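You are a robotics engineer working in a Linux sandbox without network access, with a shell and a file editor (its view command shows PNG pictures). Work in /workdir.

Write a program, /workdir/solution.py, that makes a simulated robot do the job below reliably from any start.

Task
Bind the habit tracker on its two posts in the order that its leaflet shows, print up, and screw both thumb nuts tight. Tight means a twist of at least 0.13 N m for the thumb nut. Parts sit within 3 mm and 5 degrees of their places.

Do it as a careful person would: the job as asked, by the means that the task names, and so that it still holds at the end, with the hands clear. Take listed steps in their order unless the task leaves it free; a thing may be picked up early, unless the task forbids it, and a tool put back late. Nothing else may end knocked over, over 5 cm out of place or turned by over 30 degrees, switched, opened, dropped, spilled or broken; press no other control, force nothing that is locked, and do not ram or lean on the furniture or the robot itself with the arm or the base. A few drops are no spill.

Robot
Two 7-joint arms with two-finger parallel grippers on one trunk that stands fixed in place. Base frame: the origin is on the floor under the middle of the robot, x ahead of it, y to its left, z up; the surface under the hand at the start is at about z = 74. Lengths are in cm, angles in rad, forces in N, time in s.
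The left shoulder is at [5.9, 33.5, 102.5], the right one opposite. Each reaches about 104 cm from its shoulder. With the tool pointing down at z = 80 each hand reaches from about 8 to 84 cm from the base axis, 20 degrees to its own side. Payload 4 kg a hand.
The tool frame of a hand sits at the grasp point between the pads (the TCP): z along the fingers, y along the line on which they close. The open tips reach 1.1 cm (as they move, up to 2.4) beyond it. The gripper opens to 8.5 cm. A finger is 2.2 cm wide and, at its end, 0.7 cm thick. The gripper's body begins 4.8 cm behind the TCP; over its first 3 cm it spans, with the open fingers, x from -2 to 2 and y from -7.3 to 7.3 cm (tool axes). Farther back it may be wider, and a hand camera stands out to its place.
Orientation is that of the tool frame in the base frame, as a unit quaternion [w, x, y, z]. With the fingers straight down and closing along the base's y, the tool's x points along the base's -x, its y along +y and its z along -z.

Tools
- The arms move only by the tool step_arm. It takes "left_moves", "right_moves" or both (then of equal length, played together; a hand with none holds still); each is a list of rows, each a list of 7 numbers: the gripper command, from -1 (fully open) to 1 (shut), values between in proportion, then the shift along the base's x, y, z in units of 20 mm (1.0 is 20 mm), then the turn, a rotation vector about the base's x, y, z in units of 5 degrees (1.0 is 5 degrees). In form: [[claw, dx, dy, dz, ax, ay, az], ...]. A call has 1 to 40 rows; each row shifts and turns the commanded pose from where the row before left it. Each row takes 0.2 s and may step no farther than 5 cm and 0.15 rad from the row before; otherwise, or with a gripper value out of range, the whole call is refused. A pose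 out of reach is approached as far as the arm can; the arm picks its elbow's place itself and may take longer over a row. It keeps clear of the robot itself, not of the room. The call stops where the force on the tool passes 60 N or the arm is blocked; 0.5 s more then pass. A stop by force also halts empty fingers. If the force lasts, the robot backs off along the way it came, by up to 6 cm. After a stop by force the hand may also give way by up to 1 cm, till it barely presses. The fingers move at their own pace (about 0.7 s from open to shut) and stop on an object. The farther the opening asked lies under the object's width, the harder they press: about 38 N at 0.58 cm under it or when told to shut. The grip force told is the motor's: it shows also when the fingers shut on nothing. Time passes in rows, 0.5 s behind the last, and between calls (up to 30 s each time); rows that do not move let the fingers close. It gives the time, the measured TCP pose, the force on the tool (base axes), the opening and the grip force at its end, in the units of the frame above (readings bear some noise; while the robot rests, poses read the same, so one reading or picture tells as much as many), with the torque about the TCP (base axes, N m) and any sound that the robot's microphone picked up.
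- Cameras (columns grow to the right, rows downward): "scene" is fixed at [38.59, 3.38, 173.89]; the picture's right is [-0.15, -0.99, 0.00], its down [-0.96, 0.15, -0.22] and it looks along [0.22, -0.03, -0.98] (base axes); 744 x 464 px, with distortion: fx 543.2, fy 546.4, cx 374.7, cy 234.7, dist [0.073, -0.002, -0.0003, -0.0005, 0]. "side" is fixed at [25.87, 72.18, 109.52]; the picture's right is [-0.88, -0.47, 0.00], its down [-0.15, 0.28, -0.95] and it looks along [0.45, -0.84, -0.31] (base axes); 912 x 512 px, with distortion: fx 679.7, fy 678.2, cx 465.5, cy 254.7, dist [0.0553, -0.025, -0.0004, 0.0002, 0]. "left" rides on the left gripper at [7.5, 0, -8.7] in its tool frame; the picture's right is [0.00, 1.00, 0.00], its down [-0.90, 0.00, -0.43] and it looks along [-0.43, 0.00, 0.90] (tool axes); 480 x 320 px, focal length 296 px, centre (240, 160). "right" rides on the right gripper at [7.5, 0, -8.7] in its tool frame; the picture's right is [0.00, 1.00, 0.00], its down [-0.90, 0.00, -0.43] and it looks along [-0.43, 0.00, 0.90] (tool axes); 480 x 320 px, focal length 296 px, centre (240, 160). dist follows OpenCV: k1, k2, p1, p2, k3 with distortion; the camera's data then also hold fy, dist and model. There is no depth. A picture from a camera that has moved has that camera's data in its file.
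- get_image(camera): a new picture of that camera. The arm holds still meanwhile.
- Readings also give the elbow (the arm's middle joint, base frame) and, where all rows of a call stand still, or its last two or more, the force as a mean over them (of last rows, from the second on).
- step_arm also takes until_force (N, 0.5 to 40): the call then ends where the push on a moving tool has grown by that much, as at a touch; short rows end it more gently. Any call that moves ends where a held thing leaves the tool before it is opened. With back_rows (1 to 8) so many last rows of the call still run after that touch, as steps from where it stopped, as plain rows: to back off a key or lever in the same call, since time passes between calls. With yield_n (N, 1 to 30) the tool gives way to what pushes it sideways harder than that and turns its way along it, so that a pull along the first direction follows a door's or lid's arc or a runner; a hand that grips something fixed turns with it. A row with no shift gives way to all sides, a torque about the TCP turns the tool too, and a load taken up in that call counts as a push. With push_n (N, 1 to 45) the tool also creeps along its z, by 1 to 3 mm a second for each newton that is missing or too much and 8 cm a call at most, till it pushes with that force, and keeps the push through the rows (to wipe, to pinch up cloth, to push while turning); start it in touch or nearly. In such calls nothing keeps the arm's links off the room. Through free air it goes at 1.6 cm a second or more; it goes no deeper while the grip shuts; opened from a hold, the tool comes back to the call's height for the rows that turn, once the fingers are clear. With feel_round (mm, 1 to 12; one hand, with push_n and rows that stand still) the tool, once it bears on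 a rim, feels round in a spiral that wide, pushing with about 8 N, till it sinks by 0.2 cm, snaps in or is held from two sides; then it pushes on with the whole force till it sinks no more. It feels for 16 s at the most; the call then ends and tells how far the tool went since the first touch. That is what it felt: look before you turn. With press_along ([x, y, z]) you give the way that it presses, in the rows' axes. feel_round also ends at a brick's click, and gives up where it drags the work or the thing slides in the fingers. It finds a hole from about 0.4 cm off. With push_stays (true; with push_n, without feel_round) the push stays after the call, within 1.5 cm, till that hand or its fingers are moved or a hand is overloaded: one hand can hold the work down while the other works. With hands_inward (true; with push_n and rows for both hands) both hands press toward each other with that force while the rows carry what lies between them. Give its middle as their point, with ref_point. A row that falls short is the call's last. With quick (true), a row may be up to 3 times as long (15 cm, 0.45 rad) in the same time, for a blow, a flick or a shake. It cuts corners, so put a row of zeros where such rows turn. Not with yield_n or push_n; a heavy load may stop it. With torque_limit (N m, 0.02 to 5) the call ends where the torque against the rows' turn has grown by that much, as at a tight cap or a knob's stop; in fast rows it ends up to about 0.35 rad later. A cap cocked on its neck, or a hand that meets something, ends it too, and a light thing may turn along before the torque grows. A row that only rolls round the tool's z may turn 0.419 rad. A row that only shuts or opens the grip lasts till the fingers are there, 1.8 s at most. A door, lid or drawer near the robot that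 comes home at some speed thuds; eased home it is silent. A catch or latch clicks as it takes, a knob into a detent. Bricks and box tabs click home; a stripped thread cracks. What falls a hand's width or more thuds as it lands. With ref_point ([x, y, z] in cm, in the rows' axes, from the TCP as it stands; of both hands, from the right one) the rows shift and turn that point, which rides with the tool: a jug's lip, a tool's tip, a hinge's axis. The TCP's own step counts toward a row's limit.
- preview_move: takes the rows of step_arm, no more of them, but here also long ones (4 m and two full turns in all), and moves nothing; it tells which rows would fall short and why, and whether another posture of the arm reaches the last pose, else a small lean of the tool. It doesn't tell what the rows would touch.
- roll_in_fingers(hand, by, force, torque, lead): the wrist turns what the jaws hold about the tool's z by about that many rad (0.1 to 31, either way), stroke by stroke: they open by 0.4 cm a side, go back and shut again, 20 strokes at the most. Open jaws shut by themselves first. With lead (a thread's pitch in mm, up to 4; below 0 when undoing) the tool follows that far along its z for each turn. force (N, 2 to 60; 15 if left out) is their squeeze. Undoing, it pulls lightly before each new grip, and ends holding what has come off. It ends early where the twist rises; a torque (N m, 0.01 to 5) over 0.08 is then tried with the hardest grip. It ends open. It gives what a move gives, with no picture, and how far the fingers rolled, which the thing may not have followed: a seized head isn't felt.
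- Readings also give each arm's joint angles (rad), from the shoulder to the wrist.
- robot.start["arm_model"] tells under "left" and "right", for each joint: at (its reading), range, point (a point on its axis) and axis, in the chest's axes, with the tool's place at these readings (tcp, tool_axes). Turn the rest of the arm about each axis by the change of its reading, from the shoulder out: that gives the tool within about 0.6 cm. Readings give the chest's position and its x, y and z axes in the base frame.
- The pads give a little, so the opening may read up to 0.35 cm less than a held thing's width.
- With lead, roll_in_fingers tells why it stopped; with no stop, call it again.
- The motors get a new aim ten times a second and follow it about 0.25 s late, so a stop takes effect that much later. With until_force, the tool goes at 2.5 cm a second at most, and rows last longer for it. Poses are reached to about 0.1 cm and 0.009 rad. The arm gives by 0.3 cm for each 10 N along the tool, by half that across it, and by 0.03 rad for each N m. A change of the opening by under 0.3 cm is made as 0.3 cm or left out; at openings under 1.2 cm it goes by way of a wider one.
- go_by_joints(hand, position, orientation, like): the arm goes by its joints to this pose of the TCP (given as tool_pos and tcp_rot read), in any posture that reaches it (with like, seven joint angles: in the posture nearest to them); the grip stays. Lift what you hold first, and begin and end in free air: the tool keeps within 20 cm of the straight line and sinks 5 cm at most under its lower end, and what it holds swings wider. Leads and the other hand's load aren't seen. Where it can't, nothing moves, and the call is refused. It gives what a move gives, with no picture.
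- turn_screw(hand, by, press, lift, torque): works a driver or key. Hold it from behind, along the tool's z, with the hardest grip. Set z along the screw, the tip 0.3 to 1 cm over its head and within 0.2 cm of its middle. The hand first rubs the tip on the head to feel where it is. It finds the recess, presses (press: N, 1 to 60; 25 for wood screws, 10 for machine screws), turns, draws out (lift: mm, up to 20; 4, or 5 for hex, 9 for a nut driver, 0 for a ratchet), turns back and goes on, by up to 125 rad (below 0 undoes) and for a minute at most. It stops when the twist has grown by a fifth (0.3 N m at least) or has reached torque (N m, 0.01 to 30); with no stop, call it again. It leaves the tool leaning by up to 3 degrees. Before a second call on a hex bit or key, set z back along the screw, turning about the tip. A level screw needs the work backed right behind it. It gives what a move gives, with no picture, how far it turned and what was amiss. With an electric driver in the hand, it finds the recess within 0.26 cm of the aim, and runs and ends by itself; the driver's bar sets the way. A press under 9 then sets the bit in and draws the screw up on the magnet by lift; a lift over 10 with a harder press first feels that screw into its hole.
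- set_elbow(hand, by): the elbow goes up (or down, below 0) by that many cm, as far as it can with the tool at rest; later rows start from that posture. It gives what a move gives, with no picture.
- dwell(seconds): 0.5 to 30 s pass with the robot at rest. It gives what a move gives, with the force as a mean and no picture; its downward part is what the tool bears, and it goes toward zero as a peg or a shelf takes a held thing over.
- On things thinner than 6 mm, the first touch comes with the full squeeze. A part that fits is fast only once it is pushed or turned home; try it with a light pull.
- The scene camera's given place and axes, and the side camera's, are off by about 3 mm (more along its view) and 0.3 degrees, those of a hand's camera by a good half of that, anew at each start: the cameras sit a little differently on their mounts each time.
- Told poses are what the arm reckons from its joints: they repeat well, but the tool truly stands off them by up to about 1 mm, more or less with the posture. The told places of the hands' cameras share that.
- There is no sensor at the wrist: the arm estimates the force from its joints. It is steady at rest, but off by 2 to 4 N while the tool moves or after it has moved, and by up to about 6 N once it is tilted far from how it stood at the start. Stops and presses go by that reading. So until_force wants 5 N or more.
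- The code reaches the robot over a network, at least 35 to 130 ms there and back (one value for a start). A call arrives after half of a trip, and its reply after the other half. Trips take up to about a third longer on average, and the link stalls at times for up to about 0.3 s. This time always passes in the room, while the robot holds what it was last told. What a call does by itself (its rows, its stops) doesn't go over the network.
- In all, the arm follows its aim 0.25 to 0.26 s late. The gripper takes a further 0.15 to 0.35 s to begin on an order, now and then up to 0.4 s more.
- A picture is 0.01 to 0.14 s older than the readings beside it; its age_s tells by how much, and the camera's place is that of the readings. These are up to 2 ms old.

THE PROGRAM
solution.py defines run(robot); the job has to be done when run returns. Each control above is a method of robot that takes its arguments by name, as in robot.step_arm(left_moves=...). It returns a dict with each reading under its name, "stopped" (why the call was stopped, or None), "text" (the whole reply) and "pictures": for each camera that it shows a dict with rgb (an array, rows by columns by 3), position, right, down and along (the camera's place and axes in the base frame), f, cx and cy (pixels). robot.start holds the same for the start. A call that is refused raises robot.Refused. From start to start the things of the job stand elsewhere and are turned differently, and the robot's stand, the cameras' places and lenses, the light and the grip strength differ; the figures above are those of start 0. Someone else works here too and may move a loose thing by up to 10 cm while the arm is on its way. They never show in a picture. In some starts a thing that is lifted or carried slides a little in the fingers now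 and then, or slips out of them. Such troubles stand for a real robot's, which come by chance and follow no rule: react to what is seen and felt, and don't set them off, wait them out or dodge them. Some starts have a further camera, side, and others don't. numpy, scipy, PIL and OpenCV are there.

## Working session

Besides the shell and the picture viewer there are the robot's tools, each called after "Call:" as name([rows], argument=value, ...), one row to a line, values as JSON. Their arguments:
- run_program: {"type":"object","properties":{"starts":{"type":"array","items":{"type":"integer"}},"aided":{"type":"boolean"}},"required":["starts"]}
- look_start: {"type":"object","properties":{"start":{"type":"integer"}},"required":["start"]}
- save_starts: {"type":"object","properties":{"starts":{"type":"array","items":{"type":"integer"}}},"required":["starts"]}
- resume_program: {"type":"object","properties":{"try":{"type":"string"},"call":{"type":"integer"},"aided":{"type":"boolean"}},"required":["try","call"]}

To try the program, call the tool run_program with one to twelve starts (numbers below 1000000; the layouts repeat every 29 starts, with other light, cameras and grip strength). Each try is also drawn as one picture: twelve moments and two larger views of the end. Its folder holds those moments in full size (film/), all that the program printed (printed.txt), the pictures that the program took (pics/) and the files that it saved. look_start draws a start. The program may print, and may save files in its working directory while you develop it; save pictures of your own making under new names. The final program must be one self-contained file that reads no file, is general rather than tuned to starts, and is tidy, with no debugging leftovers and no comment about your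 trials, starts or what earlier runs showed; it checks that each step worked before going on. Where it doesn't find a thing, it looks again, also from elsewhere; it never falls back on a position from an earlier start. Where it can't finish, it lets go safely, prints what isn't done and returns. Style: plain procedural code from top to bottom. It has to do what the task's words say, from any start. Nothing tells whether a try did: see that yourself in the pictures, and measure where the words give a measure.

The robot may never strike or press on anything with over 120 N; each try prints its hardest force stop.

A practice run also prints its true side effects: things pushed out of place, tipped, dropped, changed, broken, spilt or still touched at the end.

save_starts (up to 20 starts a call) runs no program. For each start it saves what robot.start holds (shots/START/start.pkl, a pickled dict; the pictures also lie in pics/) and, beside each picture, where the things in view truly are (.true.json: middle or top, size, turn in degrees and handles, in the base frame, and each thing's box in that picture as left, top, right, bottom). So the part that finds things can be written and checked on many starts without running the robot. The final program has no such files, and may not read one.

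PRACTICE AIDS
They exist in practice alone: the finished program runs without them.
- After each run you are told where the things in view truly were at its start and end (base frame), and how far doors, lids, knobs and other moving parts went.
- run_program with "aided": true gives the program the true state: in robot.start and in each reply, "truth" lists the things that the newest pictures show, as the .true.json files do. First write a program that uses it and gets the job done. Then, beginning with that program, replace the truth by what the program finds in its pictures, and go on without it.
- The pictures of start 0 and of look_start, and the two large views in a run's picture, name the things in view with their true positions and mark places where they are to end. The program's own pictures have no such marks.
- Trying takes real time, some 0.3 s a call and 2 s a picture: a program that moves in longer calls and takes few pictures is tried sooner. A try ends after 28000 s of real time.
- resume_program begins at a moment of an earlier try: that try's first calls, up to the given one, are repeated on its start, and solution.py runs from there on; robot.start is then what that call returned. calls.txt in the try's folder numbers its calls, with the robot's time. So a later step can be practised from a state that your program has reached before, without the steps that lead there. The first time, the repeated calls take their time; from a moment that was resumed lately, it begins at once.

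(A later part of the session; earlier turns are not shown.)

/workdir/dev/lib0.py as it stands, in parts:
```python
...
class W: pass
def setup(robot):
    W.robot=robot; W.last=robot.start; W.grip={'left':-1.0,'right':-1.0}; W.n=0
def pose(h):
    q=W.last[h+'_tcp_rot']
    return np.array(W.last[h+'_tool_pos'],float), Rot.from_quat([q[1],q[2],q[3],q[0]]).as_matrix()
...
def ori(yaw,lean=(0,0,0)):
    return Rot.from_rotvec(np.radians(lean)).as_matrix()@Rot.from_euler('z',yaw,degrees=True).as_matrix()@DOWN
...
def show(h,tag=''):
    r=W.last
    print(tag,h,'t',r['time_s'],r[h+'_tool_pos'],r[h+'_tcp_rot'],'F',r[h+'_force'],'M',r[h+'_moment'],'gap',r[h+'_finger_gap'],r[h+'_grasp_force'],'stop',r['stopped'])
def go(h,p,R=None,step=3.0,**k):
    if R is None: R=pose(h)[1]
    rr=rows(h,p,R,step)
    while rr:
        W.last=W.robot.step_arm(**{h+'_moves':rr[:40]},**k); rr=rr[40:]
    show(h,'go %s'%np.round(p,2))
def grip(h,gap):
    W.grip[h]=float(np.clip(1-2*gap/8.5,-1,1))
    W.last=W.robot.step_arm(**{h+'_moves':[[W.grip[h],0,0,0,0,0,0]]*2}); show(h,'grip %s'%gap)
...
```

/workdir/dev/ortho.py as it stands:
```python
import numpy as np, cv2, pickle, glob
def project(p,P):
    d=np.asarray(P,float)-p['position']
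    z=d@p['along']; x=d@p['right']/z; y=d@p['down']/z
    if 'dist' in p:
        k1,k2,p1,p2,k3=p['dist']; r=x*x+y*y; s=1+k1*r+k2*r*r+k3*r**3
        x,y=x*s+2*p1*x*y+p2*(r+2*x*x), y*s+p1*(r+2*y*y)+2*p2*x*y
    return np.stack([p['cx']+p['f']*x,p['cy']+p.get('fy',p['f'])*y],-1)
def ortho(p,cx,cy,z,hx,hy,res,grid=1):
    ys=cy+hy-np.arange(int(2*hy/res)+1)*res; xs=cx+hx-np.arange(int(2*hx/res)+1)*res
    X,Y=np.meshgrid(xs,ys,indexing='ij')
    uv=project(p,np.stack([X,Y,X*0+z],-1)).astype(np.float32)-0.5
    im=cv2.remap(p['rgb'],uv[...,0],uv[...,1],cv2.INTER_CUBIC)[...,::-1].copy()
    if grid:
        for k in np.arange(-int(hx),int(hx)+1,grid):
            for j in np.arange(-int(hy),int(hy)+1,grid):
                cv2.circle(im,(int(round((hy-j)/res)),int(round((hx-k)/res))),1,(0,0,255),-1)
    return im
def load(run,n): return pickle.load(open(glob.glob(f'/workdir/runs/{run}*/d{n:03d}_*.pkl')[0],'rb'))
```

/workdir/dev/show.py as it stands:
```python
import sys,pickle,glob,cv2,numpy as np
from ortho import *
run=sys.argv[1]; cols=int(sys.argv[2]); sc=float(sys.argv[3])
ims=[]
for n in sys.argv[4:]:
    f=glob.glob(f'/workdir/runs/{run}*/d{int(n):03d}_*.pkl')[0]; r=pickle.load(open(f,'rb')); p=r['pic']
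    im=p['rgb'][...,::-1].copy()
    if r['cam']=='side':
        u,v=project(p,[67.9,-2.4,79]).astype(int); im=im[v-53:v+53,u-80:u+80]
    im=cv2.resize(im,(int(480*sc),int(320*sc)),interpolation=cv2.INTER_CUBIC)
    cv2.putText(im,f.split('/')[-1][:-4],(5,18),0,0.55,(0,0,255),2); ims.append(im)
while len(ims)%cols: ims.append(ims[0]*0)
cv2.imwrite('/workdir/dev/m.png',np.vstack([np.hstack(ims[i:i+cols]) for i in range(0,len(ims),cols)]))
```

View /workdir/dev/m.png

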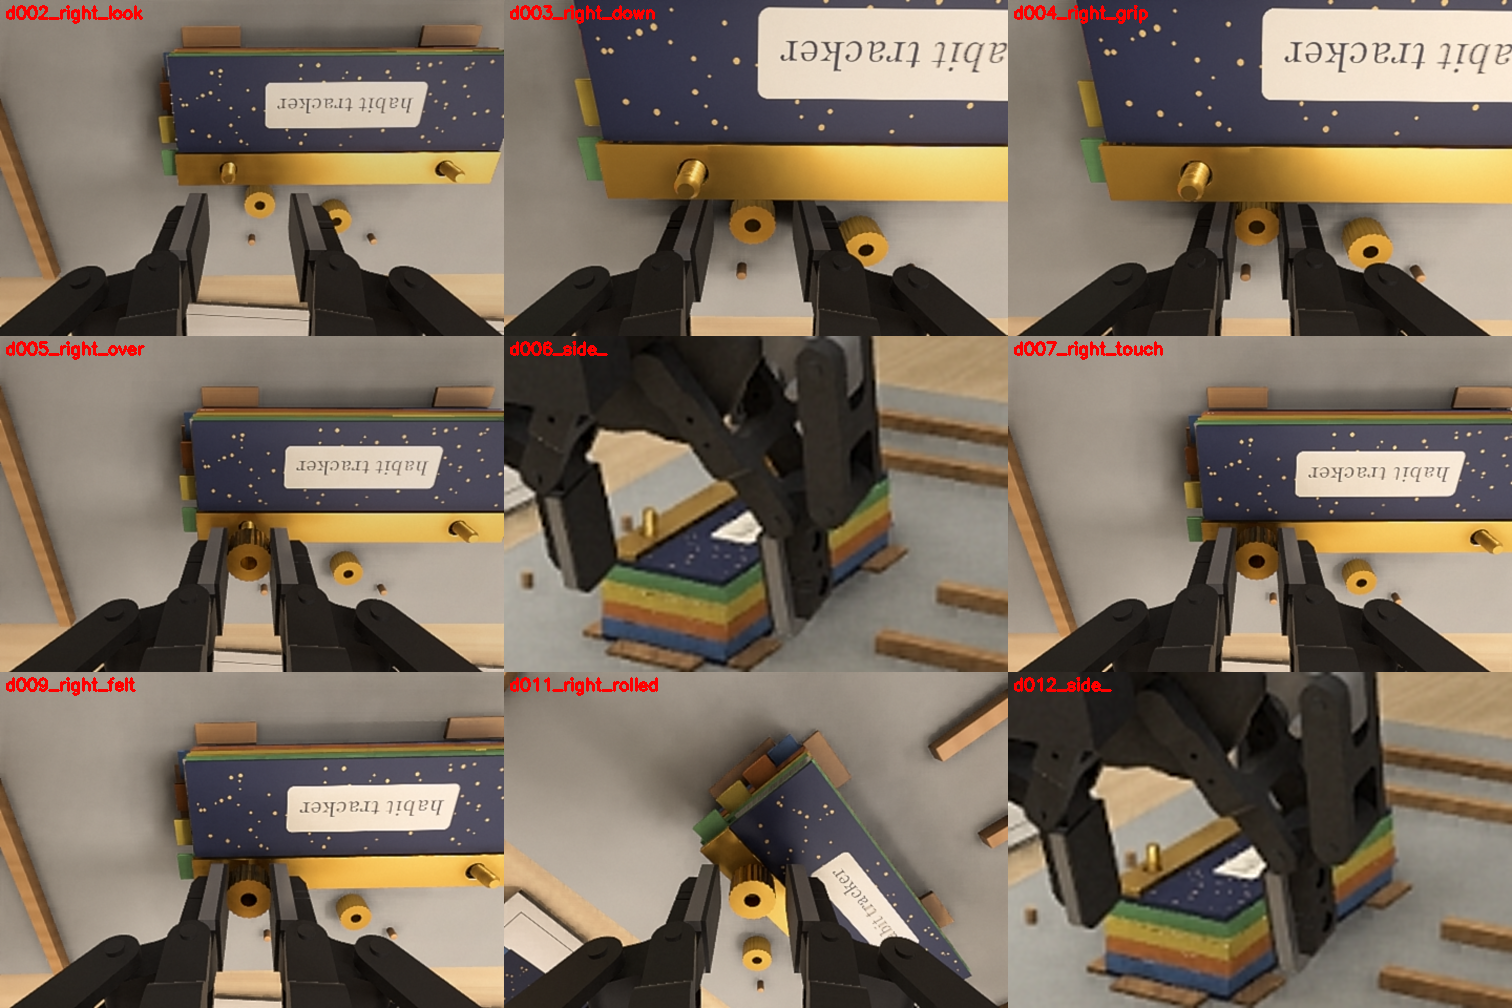

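```bash
cd /workdir; cat > dev/e6.py <<'E'
import sys
def things(t): return t['things'] if isinstance(t,dict) else t
def tr(h,tag):
    r=W.robot.get_image(camera=h); x=[x for x in things(r['truth']) if x['name'] in('thumb nut','tracker back cover')]
    W.n+=1; pickle.dump(dict(pic=r['pictures'][h],last={k:v for k,v in W.last.items() if k!='pictures'},truth=r.get('truth'),cam=h),open('d%03d_%s_%s.pkl'%(W.n,h,tag),'wb'))
    print('T',tag,[(y['centre'],y['yaw'],y['tilt']) for y in x if y['centre'][2]>77])
def roll(h,**k):
    W.last=W.robot.roll_in_fingers(hand=h,**k); show(h,'roll %s'%k); print('   ',[(k,v) for k,v in W.last.items() if not k.startswith(('left','right','text','chest','pictures','truth','stopped','time'))],W.last[h+'_joint angles'][6]); tr(h,'rolled')
def run(robot):
    sys.stdout=open('log.txt','w',buffering=1)
    setup(robot)
    h='right'
    R=ori(0)
    grip(h,3.4)
    n=np.array([73.7,-5.9,0])
    go(h,[66,-14,84],ori(-45))
    go(h,[71,-6.5,83],R)
    go(h,n+[0,0,81],R); go(h,n+[0,0,77.65],R,1); go(h,n+[0,0,77.65],R,1)
    grip(h,1.0); tr(h,'grip')
    go(h,n+[0,0,81],R,1.5); go(h,[72.5,-6.5,83],R,1.5)
    P=np.array([69.9,-7.4,0])
    go(h,P+[0,0,83],R); go(h,P+[0,0,83],R); tr(h,'over')
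    W.last=robot.step_arm(right_moves=[[W.grip[h],0,0,-0.1,0,0,0]]*10,until_force=5); show(h,'touch'); tr(h,'touch')
    for i in range(4):
        roll(h,by=31,force=20,torque=0.1,lead=1.0)
        if W.last['stopped']: break
    for t in (0.13,0.16,0.2,0.25,0.3,0.4,0.55,0.8):
        roll(h,by=3,force=20,torque=t,lead=1.0)
    print(W.last['text'])
E
cat dev/lib0.py dev/e6.py > solution.py
```

```text
(no output)
```

Call:
resume_program(try="007_start0", call=183, aided=true)

```text
start 0: the program ran to its end; ended at 498 s after 37 calls; force stops 0; side effects: none; picture: runs/009_start0/film.png
truly, at the start (base frame, cm): blue page block middle [67.8, 18.6, 75.9], turned -90.0 degrees; blue tab card middle [59.0, -23.8, 75.7], turned -90.0 degrees; orange page block middle [50.2, 18.6, 75.9], turned -90.0 degrees; orange tab card middle [76.6, -23.8, 75.7], turned -90.0 degrees; yellow page block middle [76.6, 18.6, 75.9], turned -90.0 degrees; yellow tab card middle [50.2, -23.8, 75.7], turned -90.0 degrees; green page block middle [59.0, 18.6, 75.9], turned -90.0 degrees; green tab card middle [67.8, -23.8, 75.7], turned -90.0 degrees; starry front cover middle [50.9, -2.4, 75.7], turned -90.0 degrees; spine bar middle [58.4, -2.4, 75.7], turned -90.0 degrees; thumb nut middle [74.9, -1.2, 75.4], turned 89.0 degrees; thumb nut middle [73.7, -5.9, 75.4], turned -80.0 degrees; binding project board middle [63.4, -2.4, 74.8], turned -90.0 degrees; tracker back cover middle [67.9, -2.4, 77.3], turned -90.0 degrees
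truly, at the end (base frame, cm): blue page block middle [68.0, -2.4, 75.4], turned -90.0 degrees; blue tab card middle [67.9, -2.7, 75.8], turned -90.0 degrees; orange page block middle [67.9, -2.4, 76.2], turned -90.0 degrees; orange tab card middle [67.9, -2.9, 76.6], turned -90.0 degrees; yellow page block middle [67.9, -2.3, 77.0], turned -90.0 degrees; yellow tab card middle [67.9, -2.9, 77.4], turned -90.0 degrees; green page block middle [68.0, -2.5, 77.8], turned -90.0 degrees; green tab card middle [67.9, -2.7, 78.2], turned -90.0 degrees; starry front cover middle [68.0, -2.3, 78.4], turned -90.0 degrees; spine bar middle [70.0, -2.4, 78.7], turned -91.0 degrees; thumb nut middle [74.9, -1.2, 75.4], turned 89.0 degrees; thumb nut middle [69.9, -7.4, 79.5], turned -91.0 degrees; tracker back cover middle [67.9, -2.4, 77.3], turned -90.0 degrees; binding project board middle [63.4, -2.4, 74.8], turned -90.0 degrees; binding leaflet middle [94.7, 6.3, 87.3], turned -95.0 degrees; painting cloth middle [86.1, 45.7, 76.0], its own corners [[84.3, 45.4, 74.1], [80.2, 37.6, 74.7], [90.6, 42.7, 74.1], [95.6, 56.3, 75.8]], 29% lying open
```

```bash
cd /workdir; sed 's/ el .*//' runs/009_start0/log.txt | cut -c1-300 | grep -v "^left_\|^chest\|^go\|^right_" | sed "s/'force': 20, //; s/, 'lead': 1.0//; s/right t//"
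```

```text
grip 3.4  187.5 [57.79, -20.4, 86.01] [-0.001, 0.709, 0.705, 0.004] F [1.4, -0.8, 0.4] M [0.2, 0.46, -0.02] gap 3.4 0.0 stop None
grip 1.0  196.6 [73.66, -5.93, 77.71] [-0.002, 0.0, 1.0, -0.002] F [1.8, -2.1, 0.4] M [0.42, 0.47, -0.07] gap 1.8 27.5 stop None
T grip [([67.9, -2.4, 77.3], -90.0, 0)]
T over [([70.0, -7.4, 80.7], -80.0, 1), ([67.9, -2.4, 77.3], -90.0, 0)]
touch  202.6 [69.94, -7.41, 82.35] [-0.002, 0.0, 1.0, -0.001] F [0.1, -2.1, 0.9] M [0.43, 0.21, -0.04] gap 1.76 27.1 stop stopped in row 6 (right hand): the force on the tool changed by as much as was asked; the commanded pose now lies on the row's line, as far along as the tool got
T touch [([69.9, -7.4, 80.1], -73.0, 0), ([67.9, -2.4, 77.3], -90.0, 0)]
roll {'by': 31, 'torque': 0.1}  266.9 [69.9, -7.45, 82.06] [0.0, -0.419, 0.908, 0.002] F [1.7, -0.6, -0.1] M [0.22, 0.38, 0.09] gap 2.76 0.1 stop None
    [('fingers rolled', 17.977), ('strokes', 6)] -2.499
T rolled [([69.9, -7.5, 79.8], -22.0, 0), ([67.9, -2.4, 77.3], -90.0, 0)]
roll {'by': 31, 'torque': 0.1}  339.0 [69.87, -7.4, 81.77] [0.003, -0.25, 0.968, -0.003] F [0.6, -2.3, 0.7] M [0.43, 0.26, -0.09] gap 2.76 0.0 stop None
    [('fingers rolled', 16.057), ('strokes', 6)] -2.855
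T rolled [([69.9, -7.4, 79.5], 137.0, 0), ([67.9, -2.4, 77.3], -90.0, 0)]
roll {'by': 31, 'torque': 0.1}  374.0 [69.87, -7.39, 81.73] [0.0, 0.996, 0.09, 0.001] F [0.2, -1.4, 1.1] M [0.15, 0.2, 0.1] gap 2.76 0.1 stop the twist at the wrist rose to the torque asked for
    [('fingers rolled', 3.194), ('strokes', 4)] -0.202
T rolled [([69.9, -7.4, 79.5], -62.0, 0), ([67.9, -2.4, 77.3], -90.0, 0)]
roll {'by': 3, 'torque': 0.13}  385.8 [69.87, -7.39, 81.74] [0.0, 0.999, 0.048, 0.001] F [0.7, -2.2, -0.1] M [0.2, 0.33, 0.16] gap 2.76 0.0 stop the twist at the wrist rose to the torque asked for
    [('fingers rolled', 0.035), ('strokes', 2)] -0.283
T rolled [([69.9, -7.4, 79.5], -66.0, 0), ([67.9, -2.4, 77.3], -90.0, 0)]
roll {'by': 3, 'torque': 0.16}  397.7 [69.89, -7.4, 81.74] [0.001, 1.0, -0.011, 0.002] F [0.9, -1.5, 1.4] M [0.12, 0.3, 0.02] gap 2.76 0.0 stop the twist at the wrist rose to the torque asked for
    [('fingers rolled', 0.035), ('strokes', 2)] -0.393
T rolled [([69.9, -7.4, 79.5], -73.0, 0), ([67.9, -2.4, 77.3], -90.0, 0)]
roll {'by': 3, 'torque': 0.2}  409.4 [69.9, -7.4, 81.75] [0.0, 0.997, -0.073, 0.001] F [0.4, -2.4, -0.2] M [0.37, 0.18, 0.06] gap 2.76 0.0 stop the twist at the wrist rose to the torque asked for
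    [('fingers rolled', 0.035), ('strokes', 2)] -0.511
T rolled [([69.9, -7.4, 79.5], -80.0, 0), ([67.9, -2.4, 77.3], -90.0, 0)]
roll {'by': 3, 'torque': 0.25}  420.8 [69.9, -7.42, 81.75] [0.0, 0.991, -0.136, 0.001] F [0.9, -2.3, 0.7] M [0.4, 0.33, 0.1] gap 2.68 0.0 stop the twist at the wrist rose to the torque asked for
    [('fingers rolled', 0.035), ('strokes', 2)] -0.63
T rolled [([69.9, -7.4, 79.5], -86.0, 0), ([67.9, -2.4, 77.3], -90.0, 0)]
roll {'by': 3, 'torque': 0.3}  432.5 [69.9, -7.43, 81.76] [0.001, 0.983, -0.184, 0.001] F [1.5, -2.4, 0.8] M [0.35, 0.22, -0.15] gap 2.68 0.1 stop the twist at the wrist rose to the torque asked for
    [('fingers rolled', 0.035), ('strokes', 2)] -0.721
T rolled [([69.9, -7.4, 79.5], -88.0, 0), ([67.9, -2.4, 77.3], -90.0, 0)]
roll {'by': 3, 'torque': 0.4}  453.5 [69.84, -7.36, 81.75] [0.0, 0.804, -0.594, 0.001] F [1.0, -0.5, 1.0] M [0.1, 0.29, -0.25] gap 2.72 0.2 stop None
    [('fingers rolled', 3.002), ('strokes', 3)] -1.571
T rolled [([69.9, -7.4, 79.5], -89.0, 0), ([67.9, -2.4, 77.3], -90.0, 0)]
roll {'by': 3, 'torque': 0.55}  473.9 [69.87, -7.38, 81.78] [0.0, -0.465, 0.885, -0.001] F [1.0, -2.0, 0.9] M [0.31, 0.32, 0.11] gap 2.76 0.1 stop None
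    [('fingers rolled', 3.002), ('strokes', 2)] -2.423
T rolled [([69.9, -7.4, 79.5], -90.0, 0), ([67.9, -2.4, 77.3], -90.0, 0)]
roll {'by': 3, 'torque': 0.8}  498.1 [69.84, -7.38, 81.8] [0.003, -0.526, 0.85, -0.002] F [0.6, -0.4, 0.0] M [-0.06, 0.21, 0.03] gap 2.72 0.0 stop None
    [('fingers rolled', 3.002), ('strokes', 3)] -2.286
T rolled [([69.9, -7.4, 79.5], -91.0, 0), ([67.9, -2.4, 77.3], -90.0, 0)]
time_s: 498.1
fingers rolled: 3.002
strokes: 3
```

```bash
cd /workdir; cat > dev/e7.py <<'E'
import sys
def run(robot):
    sys.stdout=open('log.txt','w',buffering=1)
    setup(robot)
    h='left'; R=ori(90,(-15,0,0)); P=np.array([66,-2.4,85.])
    go(h,P,R)
    rng=np.random.default_rng(0)
    def step(d,n=1,extra=0):
        W.last=robot.step_arm(left_moves=[[-1,*(np.array(d)/2/n).tolist(),0,0,0]]*n+[[-1,0,0,0,0,0,0]]*extra)
    def err(t):
        p,r=pose(h); return np.round(np.r_[p-t,Rot.from_matrix(r@R.T).as_rotvec()*5],2)
    cur=P.copy()
    for i in range(10):
        t=P+rng.uniform(-3,3,3)*[1,1,0.3]
        step(t-cur,3); cur=t; e=[err(t)]
        step([0,0,0]); e.append(err(t))
        step([0,0,0],1,3); e.append(err(t))
        print('A',*e)
    for i in range(8):
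        t=P+rng.uniform(-3,3,3)*[1,1,0.3]
        step(t-pose(h)[0],3); e=[err(t)[:3]]
        for k in range(4):
            step(t-pose(h)[0]); e.append(err(t)[:3])
        print('B',*e)
    for i in range(6):
        t=P+rng.uniform(-3,3,3)*[1,1,0.3]
        step(t-pose(h)[0],3); e=[err(t)[:3]]
        for k in range(4):
            step(0.5*(t-pose(h)[0])); e.append(err(t)[:3])
        print('C',*e)
    print(robot.preview_move(left_moves=[[-1,8,-5,0,0,0,0]])['text'])
    print({k:v for k,v in robot.preview_move(left_moves=[[-1,1,0,0,0,0,0]]).items()})
E
cat dev/lib0.py dev/e7.py > solution.py
```

```text
(no output)
```

Call:
run_program(starts=[0], aided=true)

```text
start 0: the program ran to its end; ended at 96 s after 103 calls; force stops 0; side effects: none; picture: runs/010_start0/film.png
truly, at the start (base frame, cm): blue page block middle [67.8, 18.6, 75.9], turned -90.0 degrees; blue tab card middle [59.0, -23.8, 75.7], turned -90.0 degrees; orange page block middle [50.2, 18.6, 75.9], turned -90.0 degrees; orange tab card middle [76.6, -23.8, 75.7], turned -90.0 degrees; yellow page block middle [76.6, 18.6, 75.9], turned -90.0 degrees; yellow tab card middle [50.2, -23.8, 75.7], turned -90.0 degrees; green page block middle [59.0, 18.6, 75.9], turned -90.0 degrees; green tab card middle [67.8, -23.8, 75.7], turned -90.0 degrees; starry front cover middle [50.9, -2.4, 75.7], turned -90.0 degrees; spine bar middle [58.4, -2.4, 75.7], turned -90.0 degrees; thumb nut middle [74.9, -1.2, 75.4], turned 89.0 degrees; thumb nut middle [73.7, -5.9, 75.4], turned -80.0 degrees; binding project board middle [63.4, -2.4, 74.8], turned -90.0 degrees; tracker back cover middle [67.9, -2.4, 77.3], turned -90.0 degrees
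truly, at the end (base frame, cm): blue page block middle [67.8, 18.6, 75.9], turned -90.0 degrees; blue tab card middle [59.0, -23.8, 75.7], turned -90.0 degrees; orange page block middle [50.2, 18.6, 75.9], turned -90.0 degrees; orange tab card middle [76.6, -23.8, 75.7], turned -90.0 degrees; yellow page block middle [76.6, 18.6, 75.9], turned -90.0 degrees; yellow tab card middle [50.2, -23.8, 75.7], turned -90.0 degrees; green page block middle [59.0, 18.6, 75.9], turned -90.0 degrees; green tab card middle [67.8, -23.8, 75.7], turned -90.0 degrees; starry front cover middle [50.9, -2.4, 75.7], turned -90.0 degrees; spine bar middle [58.4, -2.4, 75.7], turned -90.0 degrees; thumb nut middle [74.9, -1.2, 75.4], turned 89.0 degrees; thumb nut middle [73.7, -5.9, 75.4], turned -80.0 degrees; binding project board middle [63.4, -2.4, 74.8], turned -90.0 degrees; tracker back cover middle [67.9, -2.4, 77.3], turned -90.0 degrees; binding leaflet middle [94.7, 6.3, 87.3], turned -95.0 degrees
```

```bash
cd /workdir; cat runs/010_start0/log.txt | cut -c1-600
```

```text
go [66.  -2.4 85. ] left t 3.2 [66.04, -2.43, 84.95] [-0.093, -0.7, 0.701, -0.093] F [-0.6, 2.1, 1.5] M [-0.39, -0.15, 0.15] gap 8.53 0.2 stop None
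A [ 0.03  0.   -0.   -0.01 -0.   -0.01] [-0.    0.   -0.02 -0.01 -0.   -0.01] [-0.   -0.01 -0.   -0.01 -0.   -0.01]
A [-0.03  0.14 -0.01 -0.02 -0.01 -0.01] [-0.05  0.07 -0.05 -0.01 -0.   -0.01] [-0.05  0.07 -0.05 -0.01 -0.   -0.01]
A [-0.03 -0.01 -0.14 -0.01  0.01 -0.02] [-0.03  0.03 -0.1  -0.01 -0.   -0.01] [-0.03  0.03 -0.1  -0.01 -0.   -0.01]
A [-0.01 -0.01  0.01 -0.01 -0.   -0.01] [-0.03  0.01 -0.04 -0.01 -0.   -0.01] [-0.02  0.01 -0.03 -0.01 -0.   -0.01]
A [ 0.03  0.08 -0.11  0.   -0.   -0.01] [ 0.01  0.05 -0.   -0.01 -0.   -0.01] [ 0.01  0.05 -0.01 -0.01 -0.   -0.01]
A [ 0.01  0.05  0.03 -0.02 -0.02  0.  ] [ 0.01  0.04 -0.04 -0.01 -0.   -0.01] [ 0.02  0.04 -0.03 -0.01 -0.   -0.01]
A [ 0.02  0.05 -0.08 -0.    0.01 -0.01] [ 0.01  0.03 -0.06 -0.01 -0.   -0.01] [ 0.01  0.03 -0.06 -0.01 -0.   -0.01]
A [ 0.03  0.04 -0.04 -0.01 -0.   -0.01] [ 0.04  0.02 -0.06 -0.01 -0.   -0.01] [ 0.04  0.02 -0.06 -0.01 -0.   -0.01]
A [ 0.02  0.09 -0.09 -0.    0.01 -0.01] [ 0.02  0.1  -0.04 -0.01 -0.   -0.01] [ 0.02  0.1  -0.04 -0.01 -0.   -0.01]
A [ 0.04  0.08 -0.02 -0.01 -0.   -0.01] [ 0.    0.05 -0.01 -0.01 -0.   -0.01] [ 0.    0.05 -0.02 -0.01 -0.   -0.01]
B [ 0.02 -0.01 -0.  ] [ 0.02 -0.   -0.04] [-0.11  0.02  0.08] [ 0.09 -0.   -0.07] [-0.01 -0.    0.07]
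B [-0.01  0.01 -0.03] [-0.01 -0.02 -0.06] [-0.02 -0.02  0.03] [-0.02 -0.02  0.03] [ 0.13  0.11 -0.07]
B [-0.09 -0.06  0.05] [ 0.04 -0.07  0.07] [-0.06  0.04 -0.05] [ 0.05  0.01 -0.03] [-0.08  0.05  0.01]
B [ 0.09 -0.01  0.  ] [-0.03  0.01  0.03] [-0.03  0.01  0.02] [ 0.06 -0.01 -0.13] [-0.04  0.    0.09]
B [-0.03 -0.07 -0.1 ] [0.11 0.07 0.1 ] [-0.09 -0.04 -0.01] [ 0.01 -0.08  0.02] [ 0.02  0.08 -0.02]
B [-0.08 -0.05  0.02] [0.04 0.07 0.04] [ 0.01 -0.05 -0.04] [0.05 0.05 0.04] [-0.   -0.06 -0.07]
B [-0.01  0.02  0.1 ] [-0.    0.04 -0.11] [-0.04 -0.09 -0.03] [-0.01  0.03  0.06] [ 0.1   0.05 -0.05]
B [-0.05  0.01  0.03] [ 0.03 -0.02  0.04] [-0.06  0.    0.  ] [ 0.08 -0.02 -0.01] [-0.05  0.   -0.01]
C [-0.06  0.01 -0.04] [ 0.03 -0.    0.02] [ 0.03 -0.   -0.  ] [-0.07 -0.01 -0.  ] [ 0.04 -0.01  0.03]
C [-0.04  0.09 -0.08] [ 0.03 -0.05 -0.05] [ 0.01 -0.05  0.07] [-0.05  0.07  0.1 ] [-0.05  0.07 -0.02]
C [ 0.04 -0.01  0.03] [ 0.04 -0.02 -0.02] [ 0.05 -0.03 -0.02] [-0.07 -0.    0.02] [-0.06 -0.    0.02]
C [ 0.06 -0.07 -0.07] [0.04 0.07 0.02] [0.03 0.05 0.01] [ 0.04 -0.08  0.01] [-0.03  0.01 -0.03]
C [-0.06 -0.07  0.03] [-0.02  0.06 -0.01] [ 0.08 -0.08 -0.01] [-0.03  0.06 -0.01] [-0.02  0.06  0.  ]
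C [ 0.06 -0.07 -0.02] [ 0.04 -0.07 -0.02] [-0.03  0.02  0.04] [-0.04 -0.01  0.05] [ 0.05 -0.01 -0.1 ]
left hand would fall short: row 1 (row 1: joint 4 at its end (1 is at the shoulder); short by 9.9 cm and 0.0 rad; no clear posture reaches the last pose from here)
{'stopped': None, 'text': 'every row is in reach', 'every row is in reach': '', 'truth': [{'name': 'blue page block', 'centre': [67.8, 18.6, 75.9], 'size': [14.8, 5.8, 0.6], 'yaw': -90.0, 'tilt': 0, 'foot_top_z': [75.6, 76.2]}, {'name': 'blue tab card', 'centre': [59.0, -23.8, 75.7], 'size': [15.7, 5.8, 0.2], 'yaw': -90.0, 'tilt': 0, 'foot_top_z': [75.6, 75.8]}, {'name': 'orange page block', 'centre': [50.2, 18.6, 75.9], 'size': [14.8, 5.8, 0.6], 'yaw': -90.0, 'tilt': 0, 'foot_top_z': [75.6, 76.2]}, {'name': 'orange tab card', 'centre': [76.6, -23.8, 75.7], 'size': [15.7, 5.8, 0.2], 'yaw': -90
```

```bash
cd /workdir
cat > dev/e8.py <<'E'
import sys, pickle, numpy as np
from types import SimpleNamespace
from scipy.spatial.transform import Rotation as Rot
SIDE={'left':1,'right':-1}
DOWN=np.diag([-1.,1,-1])
def turn(v): return Rot.from_rotvec(v).as_matrix()
def rotvec(m): return Rot.from_matrix(m).as_rotvec()
def aim(yaw,lean=0): return turn([0,0,np.radians(yaw)])@DOWN@turn([0,np.radians(lean),0])
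def tool(rig,h):
    w,x,y,z=rig.now[h+'_tcp_rot']; return np.array(rig.now[h+'_tool_pos'],float),Rot.from_quat([x,y,z,w]).as_matrix()
def split(R,near):
    x,y,z,w=Rot.from_matrix(R@DOWN).as_quat(); yaw=2*np.arctan2(z,w); yaw=near+(yaw-near+np.pi)%(2*np.pi)-np.pi
    return yaw,rotvec(turn([0,0,-yaw])@R@DOWN)
def move(rig,h,p,R=None,step=3.0,**k):
    p0,R0=rig.goal[h]; p=np.array(p,float); R=R0 if R is None else R
    y0,t0=split(R0,SIDE[h]*(2.9-rig.now[h+'_joint angles'][6])); y1,t1=split(R,SIDE[h]*2.85)
    n=int(max(1,np.ceil(np.linalg.norm(p-p0)/step),np.ceil((abs(y1-y0)+np.linalg.norm(t1-t0))/0.14)))
    Rs=[turn([0,0,y0+(y1-y0)*i/n])@turn(t0+(t1-t0)*i/n)@DOWN for i in range(n+1)]
    rows=[[rig.claw[h],*((p-p0)/n/2).tolist(),*(np.degrees(rotvec(b@a.T))/5).tolist()] for a,b in zip(Rs,Rs[1:])]
    for i in range(0,n,40):
        rig.now=rig.robot.step_arm(**{h+'_moves':rows[i:i+40]},**k)
        if rig.now['stopped']: break
    q,Q=tool(rig,h)
    ok=not rig.now['stopped'] and np.linalg.norm(q-p)<0.5
    rig.goal[h]=(p,R) if ok else (q,Q)
    if not ok: print('!!',h,p.round(1),q,rig.now['stopped'],rig.now['time_s'])
    if h=='right' and rig.now['right_elbow'][1]<-32: print('elbow',rig.now['right_elbow'])
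    return ok
def grip(rig,h,gap):
    rig.claw[h]=float(np.clip(1-2*gap/8.5,-1,1)); rig.now=rig.robot.step_arm(**{h+'_moves':[[rig.claw[h],0,0,0,0,0,0]]})
def pic(rig,c,tag,name=None):
    r=rig.robot.get_image(camera=c); rig.n+=1
    pickle.dump(dict(pic=r['pictures'][c],last={k:v for k,v in rig.now.items() if k not in('pictures','truth')},truth=r.get('truth'),cam=c,name=name),open('d%03d_%s_%s.pkl'%(rig.n,c,tag),'wb'))
    x=[x for x in r['truth'] if x['name']==name]
    if name and c in SIDE: print('T',rig.n,name,tag,rig.now['time_s'],[(np.round(np.array(y['centre'])-tool(rig,c)[0],1).tolist(),y['yaw'],y['tilt']) for y in x],rig.now[c+'_finger_gap'],rig.now[c+'_grasp_force'])
    return r['truth']
def park(rig,h): move(rig,h,[35,35,95] if h=='left' else [33,-21,95],aim(90*SIDE[h]),4.5)
def run(robot):
    sys.stdout=open('log.txt','w',buffering=1)
    rig=SimpleNamespace(robot=robot,now=robot.start,claw={'left':-1.,'right':-1.},goal={},n=0)
    for h in SIDE:
        rig.now=robot.set_elbow(hand=h,by=8); rig.goal[h]=tool(rig,h)
        print(rig.now[h+'_elbow'])
    for h in SIDE: park(rig,h); print(rig.now[h+'_elbow'],rig.now[h+'_joint angles'])
    T={x['name']:np.array(x['centre']) for x in pic(rig,'scene','clear')}
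    B=T['binding project board']; S=B+[4.5,0,0]
    move(rig,'left',[B[0]-8,B[1]+8,100],aim(90,15)); pic(rig,'left','mid')
    move(rig,'left',[B[0]-2,B[1]+4,100],aim(180,45)); pic(rig,'left','leaf')
    move(rig,'left',[B[0]+5,B[1]+4,96],aim(180,60)); pic(rig,'left','leaf')
    RL=aim(90,15); RR=aim(-90)
    move(rig,'left',[S[0]-8,S[1]+4,96],RL)
    for h,R in (('left',RL),('right',RR)):
        move(rig,h,[S[0],S[1],88],R); pic(rig,h,'back','tracker back cover')
        move(rig,h,[S[0],S[1],83],R); pic(rig,h,'back','tracker back cover')
        move(rig,h,[S[0],S[1],88],R); park(rig,h)
    def do(h,R,name,c,top,th,stack,width=5.8,dx=0):
        c=np.array(c)+B[:2]-[63.4,-2.4]
        a=R[:,2]; tip=1.98 if width>3 else 2.45
        g=np.array([c[0],c[1],top-th-(0.65 if h=='right' else 0.38)])-a*tip
        move(rig,h,g+[-2,0,9],R); pic(rig,h,'far',name)
        move(rig,h,g+[0,0,4],R); pic(rig,h,'pre',name); grip(rig,h,width+1.4)
        move(rig,h,g,R,1.0,until_force=8)
        grip(rig,h,width-0.8)
        ok=move(rig,h,g+[0,0,6.0],R,1.5); pic(rig,h,'lift',name)
        t=np.array([S[0]+dx,S[1],0])-np.array([c[0],c[1],top-th])+g
        if ok: ok=move(rig,h,t+[0,0,81.6],R); pic(rig,h,'over',name)
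        if ok: ok=move(rig,h,t+[0,0,80.3],R); pic(rig,h,'near',name)
        if ok: ok=move(rig,h,t+[0,0,stack+0.8],R,0.5,until_force=8); pic(rig,h,'in',name)
        if ok: grip(rig,h,width+1.0)
        move(rig,h,np.r_[rig.goal[h][0][:2],84],R,1.5); grip(rig,h,8.5); pic(rig,h,'after',name)
        if not ok:
            park(rig,h); pic(rig,'scene','lost',name)
        else: move(rig,h,[S[0]-14,S[1]+(24 if h=='left' else -18),88],R)
        return th if ok else 0
    z=75.1
    for col,bx,tx in (('blue',67.8,59),('orange',50.2,76.6),('yellow',76.6,50.2),('green',59,67.8)):
        z+=do('left',RL,col+' page block',(bx,18.6),76.2,0.6,z)
        z+=do('right',RR,col+' tab card',(tx,-23.4),75.8,0.2,z)
    z+=do('right',RR,'starry front cover',(50.9,-2.4),75.9,0.3,z)
    z+=do('right',RR,'spine bar',(58.4,-2.4),75.9,0.3,z,1.6,2.0)
    for h in SIDE: park(rig,h)
    pic(rig,'scene','end')
E
cp dev/e8.py solution.py; python3 - <<'E'
import sys; sys.path.insert(0,'/workdir/dev')
from e8 import *
print(aim(90,15).round(2), aim(180,45).round(2), split(aim(180,45),2.85), split(aim(-90),-2.85))
import json
print([x for x in json.load(open('/workdir/shots/25/pics/000_scene.true.json'))['things'] if 'nut' in x['name']])
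print([x for x in json.load(open('/workdir/shots/26/pics/000_scene.true.json'))['things'] if 'leaf' in x['name']])
E
```

```text
[[-0.   -1.   -0.  ]
 [-0.97  0.   -0.26]
 [ 0.26  0.   -0.97]] [[ 0.71 -0.    0.71]
 [-0.   -1.   -0.  ]
 [ 0.71  0.   -0.71]] (np.float64(3.141592653589793), array([0.        , 0.78539816, 0.        ])) (np.float64(-1.5707963267948961), array([ 0.00000000e+00,  0.00000000e+00, -2.22044605e-16]))
[{'name': 'thumb nut', 'centre': [61.9, 8.5, 75.4], 'size': [1.8, 1.8, 1.2], 'yaw': 175.0, 'tilt': 0, 'foot_top_z': [74.8, 76.0], 'box': [333, 242, 343, 252]}, {'name': 'thumb nut', 'centre': [81.6, 6.7, 74.9], 'size': [1.8, 1.8, 1.2], 'yaw': -92.0, 'tilt': 90, 'foot_top_z': [73.7, 76.0], 'box': [308, 159, 318, 168]}]
[{'name': 'binding leaflet', 'centre': [85.8, -7.7, 87.3], 'size': [42.0, 19.3, 26.5], 'yaw': -88.0, 'tilt': 0, 'foot_top_z': [74.0, 100.5], 'box': [412, 217, 628, 466]}]
```

```bash
cd /workdir; python3 - <<'E'
s=open('dev/e8.py').read()
a=s.index("    move(rig,'left',[B[0]-8,B[1]+8,100]"); b=s.index("    RL=aim(90,15); RR")
s=s[:a]+"""    move(rig,'left',[B[0]-8,B[1]+10,108],aim(15,-20))
    move(rig,'left',[B[0]-5,B[1]+4,114],aim(0,-42)); pic(rig,'left','leaf')
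    move(rig,'left',[B[0]+2,B[1]+4,103],aim(0,-15)); pic(rig,'left','mid')
"""+s[b:]
open('dev/e8.py','w').write(s)
E
cp dev/e8.py solution.py
```

```text
(no output)
```

Call:
run_program(starts=[1,2,9,12,25,26], aided=true)

```text
start 1: the program ran to its end; ended at 257 s after 226 calls; force stops 0; side effects: none; picture: runs/011_start1/film.png
truly, at the start (base frame, cm): blue page block middle [67.8, 18.6, 75.9], turned -90.0 degrees; blue tab card middle [59.0, -23.8, 75.7], turned -90.0 degrees; orange page block middle [50.2, 18.6, 75.9], turned -90.0 degrees; orange tab card middle [76.6, -23.8, 75.7], turned -90.0 degrees; yellow page block middle [76.6, 18.6, 75.9], turned -90.0 degrees; yellow tab card middle [50.2, -23.8, 75.7], turned -90.0 degrees; green page block middle [59.0, 18.6, 75.9], turned -90.0 degrees; green tab card middle [67.8, -23.8, 75.7], turned -90.0 degrees; starry front cover middle [50.9, -2.4, 75.7], turned -90.0 degrees; spine bar middle [58.4, -2.4, 75.7], turned -90.0 degrees; thumb nut middle [62.2, 0.0, 75.4], turned 72.0 degrees; thumb nut middle [73.0, -12.3, 75.4], turned 23.0 degrees; binding project board middle [63.4, -2.4, 74.8], turned -90.0 degrees
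truly, at the end (base frame, cm): blue page block middle [67.9, -2.3, 75.4], turned -90.0 degrees; blue tab card middle [67.8, -2.9, 75.8], turned -90.0 degrees; orange page block middle [67.9, -2.3, 76.2], turned -90.0 degrees; orange tab card middle [67.9, -2.8, 76.6], turned -90.0 degrees; yellow page block middle [67.9, -2.3, 76.9], turned -90.0 degrees; yellow tab card middle [67.9, -2.8, 77.3], turned -90.0 degrees; green page block middle [67.9, -2.3, 77.7], turned -90.0 degrees; green tab card middle [67.9, -2.8, 78.1], turned -90.0 degrees; starry front cover middle [67.8, -2.4, 78.4], turned -90.0 degrees; spine bar middle [69.9, -2.3, 78.7], turned -90.0 degrees; thumb nut middle [62.2, 0.0, 75.4], turned 72.0 degrees; thumb nut middle [73.0, -12.3, 75.4], turned 23.0 degrees; binding project board middle [63.4, -2.4, 74.8], turned -90.0 degrees; tracker back cover middle [67.9, -2.4, 77.3], turned -90.0 degrees

start 2: the program ran to its end; ended at 250 s after 226 calls; force stops 0; side effects: none; picture: runs/011_start2/film.png
truly, at the start (base frame, cm): blue page block middle [67.8, 18.6, 75.9], turned -90.0 degrees; blue tab card middle [59.0, -23.8, 75.7], turned -90.0 degrees; orange page block middle [50.2, 18.6, 75.9], turned -90.0 degrees; orange tab card middle [76.6, -23.8, 75.7], turned -90.0 degrees; yellow page block middle [76.6, 18.6, 75.9], turned -90.0 degrees; yellow tab card middle [50.2, -23.8, 75.7], turned -90.0 degrees; green page block middle [59.0, 18.6, 75.9], turned -90.0 degrees; green tab card middle [67.8, -23.8, 75.7], turned -90.0 degrees; starry front cover middle [50.9, -2.4, 75.7], turned -90.0 degrees; spine bar middle [58.4, -2.4, 75.7], turned -90.0 degrees; thumb nut middle [77.1, -3.6, 75.4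], turned -54.0 degrees; thumb nut middle [75.4, -11.5, 75.4], turned 150.0 degrees; binding project board middle [63.4, -2.4, 74.8], turned -90.0 degrees; tracker back cover middle [67.9, -2.4, 77.3], turned -90.0 degrees
truly, at the end (base frame, cm): blue page block middle [67.8, -2.4, 75.4], turned -91.0 degrees; blue tab card middle [67.8, -2.9, 75.8], turned -90.0 degrees; orange page block middle [67.8, -2.4, 76.2], turned -91.0 degrees; orange tab card middle [67.8, -2.8, 76.6], turned -90.0 degrees; yellow page block middle [67.8, -2.4, 76.9], turned -90.0 degrees; yellow tab card middle [67.8, -2.8, 77.3], turned -90.0 degrees; green page block middle [67.8, -2.4, 77.7], turned -90.0 degrees; green tab card middle [67.8, -2.8, 78.1], turned -90.0 degrees; starry front cover middle [67.9, -2.4, 78.4], turned -90.0 degrees; spine bar middle [69.9, -2.3, 78.7], turned -90.0 degrees; thumb nut middle [77.1, -3.6, 75.4], turned -54.0 degrees; thumb nut middle [75.4, -11.5, 75.4], turned 150.0 degrees; binding project board middle [63.4, -2.4, 74.8], turned -90.0 degrees; tracker back cover middle [67.8, -2.4, 77.3], turned -90.0 degrees

start 9: the program ran to its end; ended at 263 s after 226 calls; force stops 0; side effects: none; picture: runs/011_start9/film.png
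truly, at the start (base frame, cm): blue page block middle [62.8, 18.6, 75.9], turned -90.0 degrees; blue tab card middle [54.0, -23.8, 75.7], turned -90.0 degrees; orange page block middle [45.2, 18.6, 75.9], turned -90.0 degrees; orange tab card middle [71.6, -23.8, 75.7], turned -90.0 degrees; yellow page block middle [71.6, 18.6, 75.9], turned -90.0 degrees; yellow tab card middle [45.2, -23.8, 75.7], turned -90.0 degrees; green page block middle [54.0, 18.6, 75.9], turned -90.0 degrees; green tab card middle [62.8, -23.8, 75.7], turned -90.0 degrees; starry front cover middle [45.9, -2.4, 75.7], turned -90.0 degrees; spine bar middle [53.4, -2.4, 75.7], turned -90.0 degrees; thumb nut middle [72.4, 5.3, 75.4], turned 22.0 degrees; thumb nut middle [74.5, -12.0, 75.4], turned -43.0 degrees; binding project board middle [58.4, -2.4, 74.8], turned -90.0 degrees; tracker back cover middle [62.9, -2.4, 77.3], turned -90.0 degrees
truly, at the end (base frame, cm): blue page block middle [62.8, -2.3, 75.4], turned -90.0 degrees; blue tab card middle [62.8, -2.9, 75.8], turned -90.0 degrees; orange page block middle [62.8, -2.4, 76.2], turned -90.0 degrees; orange tab card middle [62.8, -2.9, 76.6], turned -90.0 degrees; yellow page block middle [62.8, -2.4, 76.9], turned -90.0 degrees; yellow tab card middle [62.9, -2.7, 77.3], turned -90.0 degrees; green page block middle [62.9, -2.3, 77.7], turned -90.0 degrees; green tab card middle [62.8, -2.9, 78.1], turned -90.0 degrees; starry front cover middle [62.8, -2.3, 78.4], turned -90.0 degrees; spine bar middle [64.9, -2.3, 78.7], turned -90.0 degrees; thumb nut middle [72.4, 5.3, 75.4], turned 22.0 degrees; thumb nut middle [74.5, -12.0, 75.4], turned -43.0 degrees; binding project board middle [58.4, -2.4, 74.8], turned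 -90.0 degrees; tracker back cover middle [62.9, -2.4, 77.3], turned -90.0 degrees

start 12: the program ran to its end; ended at 257 s after 226 calls; force stops 0; side effects: none; picture: runs/011_start12/film.png
truly, at the start (base frame, cm): blue page block middle [67.8, 13.6, 75.9], turned -90.0 degrees; blue tab card middle [59.0, -28.8, 75.7], turned -90.0 degrees; orange page block middle [50.2, 13.6, 75.9], turned -90.0 degrees; orange tab card middle [76.6, -28.8, 75.7], turned -90.0 degrees; yellow page block middle [76.6, 13.6, 75.9], turned -90.0 degrees; yellow tab card middle [50.2, -28.8, 75.7], turned -90.0 degrees; green page block middle [59.0, 13.6, 75.9], turned -90.0 degrees; green tab card middle [67.8, -28.8, 75.7], turned -90.0 degrees; starry front cover middle [50.9, -7.4, 75.7], turned -90.0 degrees; spine bar middle [58.4, -7.4, 75.7], turned -90.0 degrees; thumb nut middle [75.2, 3.2, 75.4], turned -95.0 degrees; thumb nut middle [74.6, -16.2, 75.4], turned -17.0 degrees; binding project board middle [63.4, -7.4, 74.8], turned -90.0 degrees; tracker back cover middle [67.9, -7.4, 77.3], turned -90.0 degrees
truly, at the end (base frame, cm): blue page block middle [67.9, -7.4, 75.4], turned -90.0 degrees; blue tab card middle [67.8, -7.8, 75.8], turned -90.0 degrees; orange page block middle [67.9, -7.4, 76.2], turned -91.0 degrees; orange tab card middle [67.8, -7.9, 76.6], turned -91.0 degrees; yellow page block middle [67.9, -7.4, 76.9], turned -90.0 degrees; yellow tab card middle [67.8, -7.9, 77.3], turned -90.0 degrees; green page block middle [67.8, -7.4, 77.7], turned -90.0 degrees; green tab card middle [67.8, -7.9, 78.1], turned -90.0 degrees; starry front cover middle [67.8, -7.5, 78.4], turned -90.0 degrees; spine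 bar middle [69.8, -7.4, 78.7], turned -90.0 degrees; thumb nut middle [75.2, 3.2, 75.4], turned -95.0 degrees; thumb nut middle [74.6, -16.2, 75.4], turned -17.0 degrees; binding project board middle [63.4, -7.4, 74.8], turned -90.0 degrees; tracker back cover middle [67.9, -7.4, 77.3], turned -90.0 degrees

start 25: the program ran to its end; ended at 257 s after 226 calls; force stops 0; side effects: none; picture: runs/011_start25/film.png
truly, at the start (base frame, cm): blue page block middle [67.8, 18.6, 75.9], turned -90.0 degrees; blue tab card middle [59.0, -23.8, 75.7], turned -90.0 degrees; orange page block middle [50.2, 18.6, 75.9], turned -90.0 degrees; orange tab card middle [76.6, -23.8, 75.7], turned -90.0 degrees; yellow page block middle [76.6, 18.6, 75.9], turned -90.0 degrees; yellow tab card middle [50.2, -23.8, 75.7], turned -90.0 degrees; green page block middle [59.0, 18.6, 75.9], turned -90.0 degrees; green tab card middle [67.8, -23.8, 75.7], turned -90.0 degrees; starry front cover middle [50.9, -2.4, 75.7], turned -90.0 degrees; spine bar middle [58.4, -2.4, 75.7], turned -90.0 degrees; thumb nut middle [61.9, 8.5, 75.4], turned 175.0 degrees; thumb nut middle [81.6, 6.7, 74.9], turned -92.0 degrees; binding project board middle [63.4, -2.4, 74.8], turned -90.0 degrees; tracker back cover middle [67.9, -2.4, 77.3], turned -90.0 degrees
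truly, at the end (base frame, cm): blue page block middle [67.9, -2.4, 75.4], turned -90.0 degrees; blue tab card middle [67.8, -2.9, 75.8], turned -90.0 degrees; orange page block middle [67.9, -2.4, 76.2], turned -90.0 degrees; orange tab card middle [67.9, -2.9, 76.6], turned -90.0 degrees; yellow page block middle [67.9, -2.3, 76.9], turned -90.0 degrees; yellow tab card middle [67.8, -2.8, 77.3], turned -90.0 degrees; green page block middle [67.9, -2.3, 77.7], turned -90.0 degrees; green tab card middle [67.8, -2.9, 78.1], turned -90.0 degrees; starry front cover middle [67.8, -2.4, 78.4], turned -90.0 degrees; spine bar middle [69.8, -2.4, 78.7], turned -90.0 degrees; thumb nut middle [61.9, 8.5, 75.4], turned 175.0 degrees; thumb nut middle [81.6, 6.7, 74.9], turned -92.0 degrees; binding project board middle [63.4, -2.4, 74.8], turned -90.0 degrees; tracker back cover middle [67.9, -2.4, 77.3], turned -90.0 degrees

start 26: the program ran to its end; ended at 253 s after 220 calls; force stops 0; side effects: none; picture: runs/011_start26/film.png
truly, at the start (base frame, cm): blue page block middle [57.8, 13.6, 75.9], turned -90.0 degrees; blue tab card middle [49.0, -28.8, 75.7], turned -90.0 degrees; orange page block middle [40.2, 13.6, 75.9], turned -90.0 degrees; orange tab card middle [66.6, -28.8, 75.7], turned -90.0 degrees; yellow page block middle [66.6, 13.6, 75.9], turned -90.0 degrees; yellow tab card middle [40.2, -28.8, 75.7], turned -90.0 degrees; green page block middle [49.0, 13.6, 75.9], turned -90.0 degrees; green tab card middle [57.8, -28.8, 75.7], turned -90.0 degrees; starry front cover middle [40.9, -7.4, 75.7], turned -90.0 degrees; spine bar middle [48.4, -7.4, 75.7], turned -90.0 degrees; thumb nut middle [63.7, 1.3, 75.4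], turned 38.0 degrees; thumb nut middle [73.9, 21.0, 74.6], turned -31.0 degrees; binding project board middle [53.4, -7.4, 74.8], turned -90.0 degrees; tracker back cover middle [57.9, -7.4, 77.3], turned -90.0 degrees; painting cloth middle [76.1, 40.7, 76.0], its own corners [[74.3, 40.4, 74.1], [70.2, 32.6, 74.7], [80.6, 37.7, 74.1], [85.6, 51.3, 75.8]], 29% lying open; binding leaflet middle [85.8, -7.7, 87.3], turned -88.0 degrees
truly, at the end (base frame, cm): blue page block middle [57.7, -7.4, 75.4], turned -90.0 degrees; blue tab card middle [57.7, -7.9, 75.8], turned -90.0 degrees; orange page block middle [57.7, -7.4, 76.2], turned -90.0 degrees; orange tab card middle [57.7, -7.9, 76.6], turned -90.0 degrees; yellow page block middle [57.7, -7.3, 76.9], turned -90.0 degrees; yellow tab card middle [57.8, -7.8, 77.3], turned -90.0 degrees; green page block middle [57.8, -7.3, 77.7], turned -90.0 degrees; green tab card middle [57.8, -7.9, 78.1], turned -90.0 degrees; starry front cover middle [57.8, -7.4, 78.4], turned -90.0 degrees; spine bar middle [48.4, -7.3, 75.7], turned -85.0 degrees; thumb nut middle [63.7, 1.3, 75.4], turned 38.0 degrees; thumb nut middle [73.9, 21.0, 74.6], turned -31.0 degrees; binding project board middle [53.4, -7.4, 74.8], turned -90.0 degrees; tracker back cover middle [57.8, -7.4, 77.3], turned -90.0 degrees
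```

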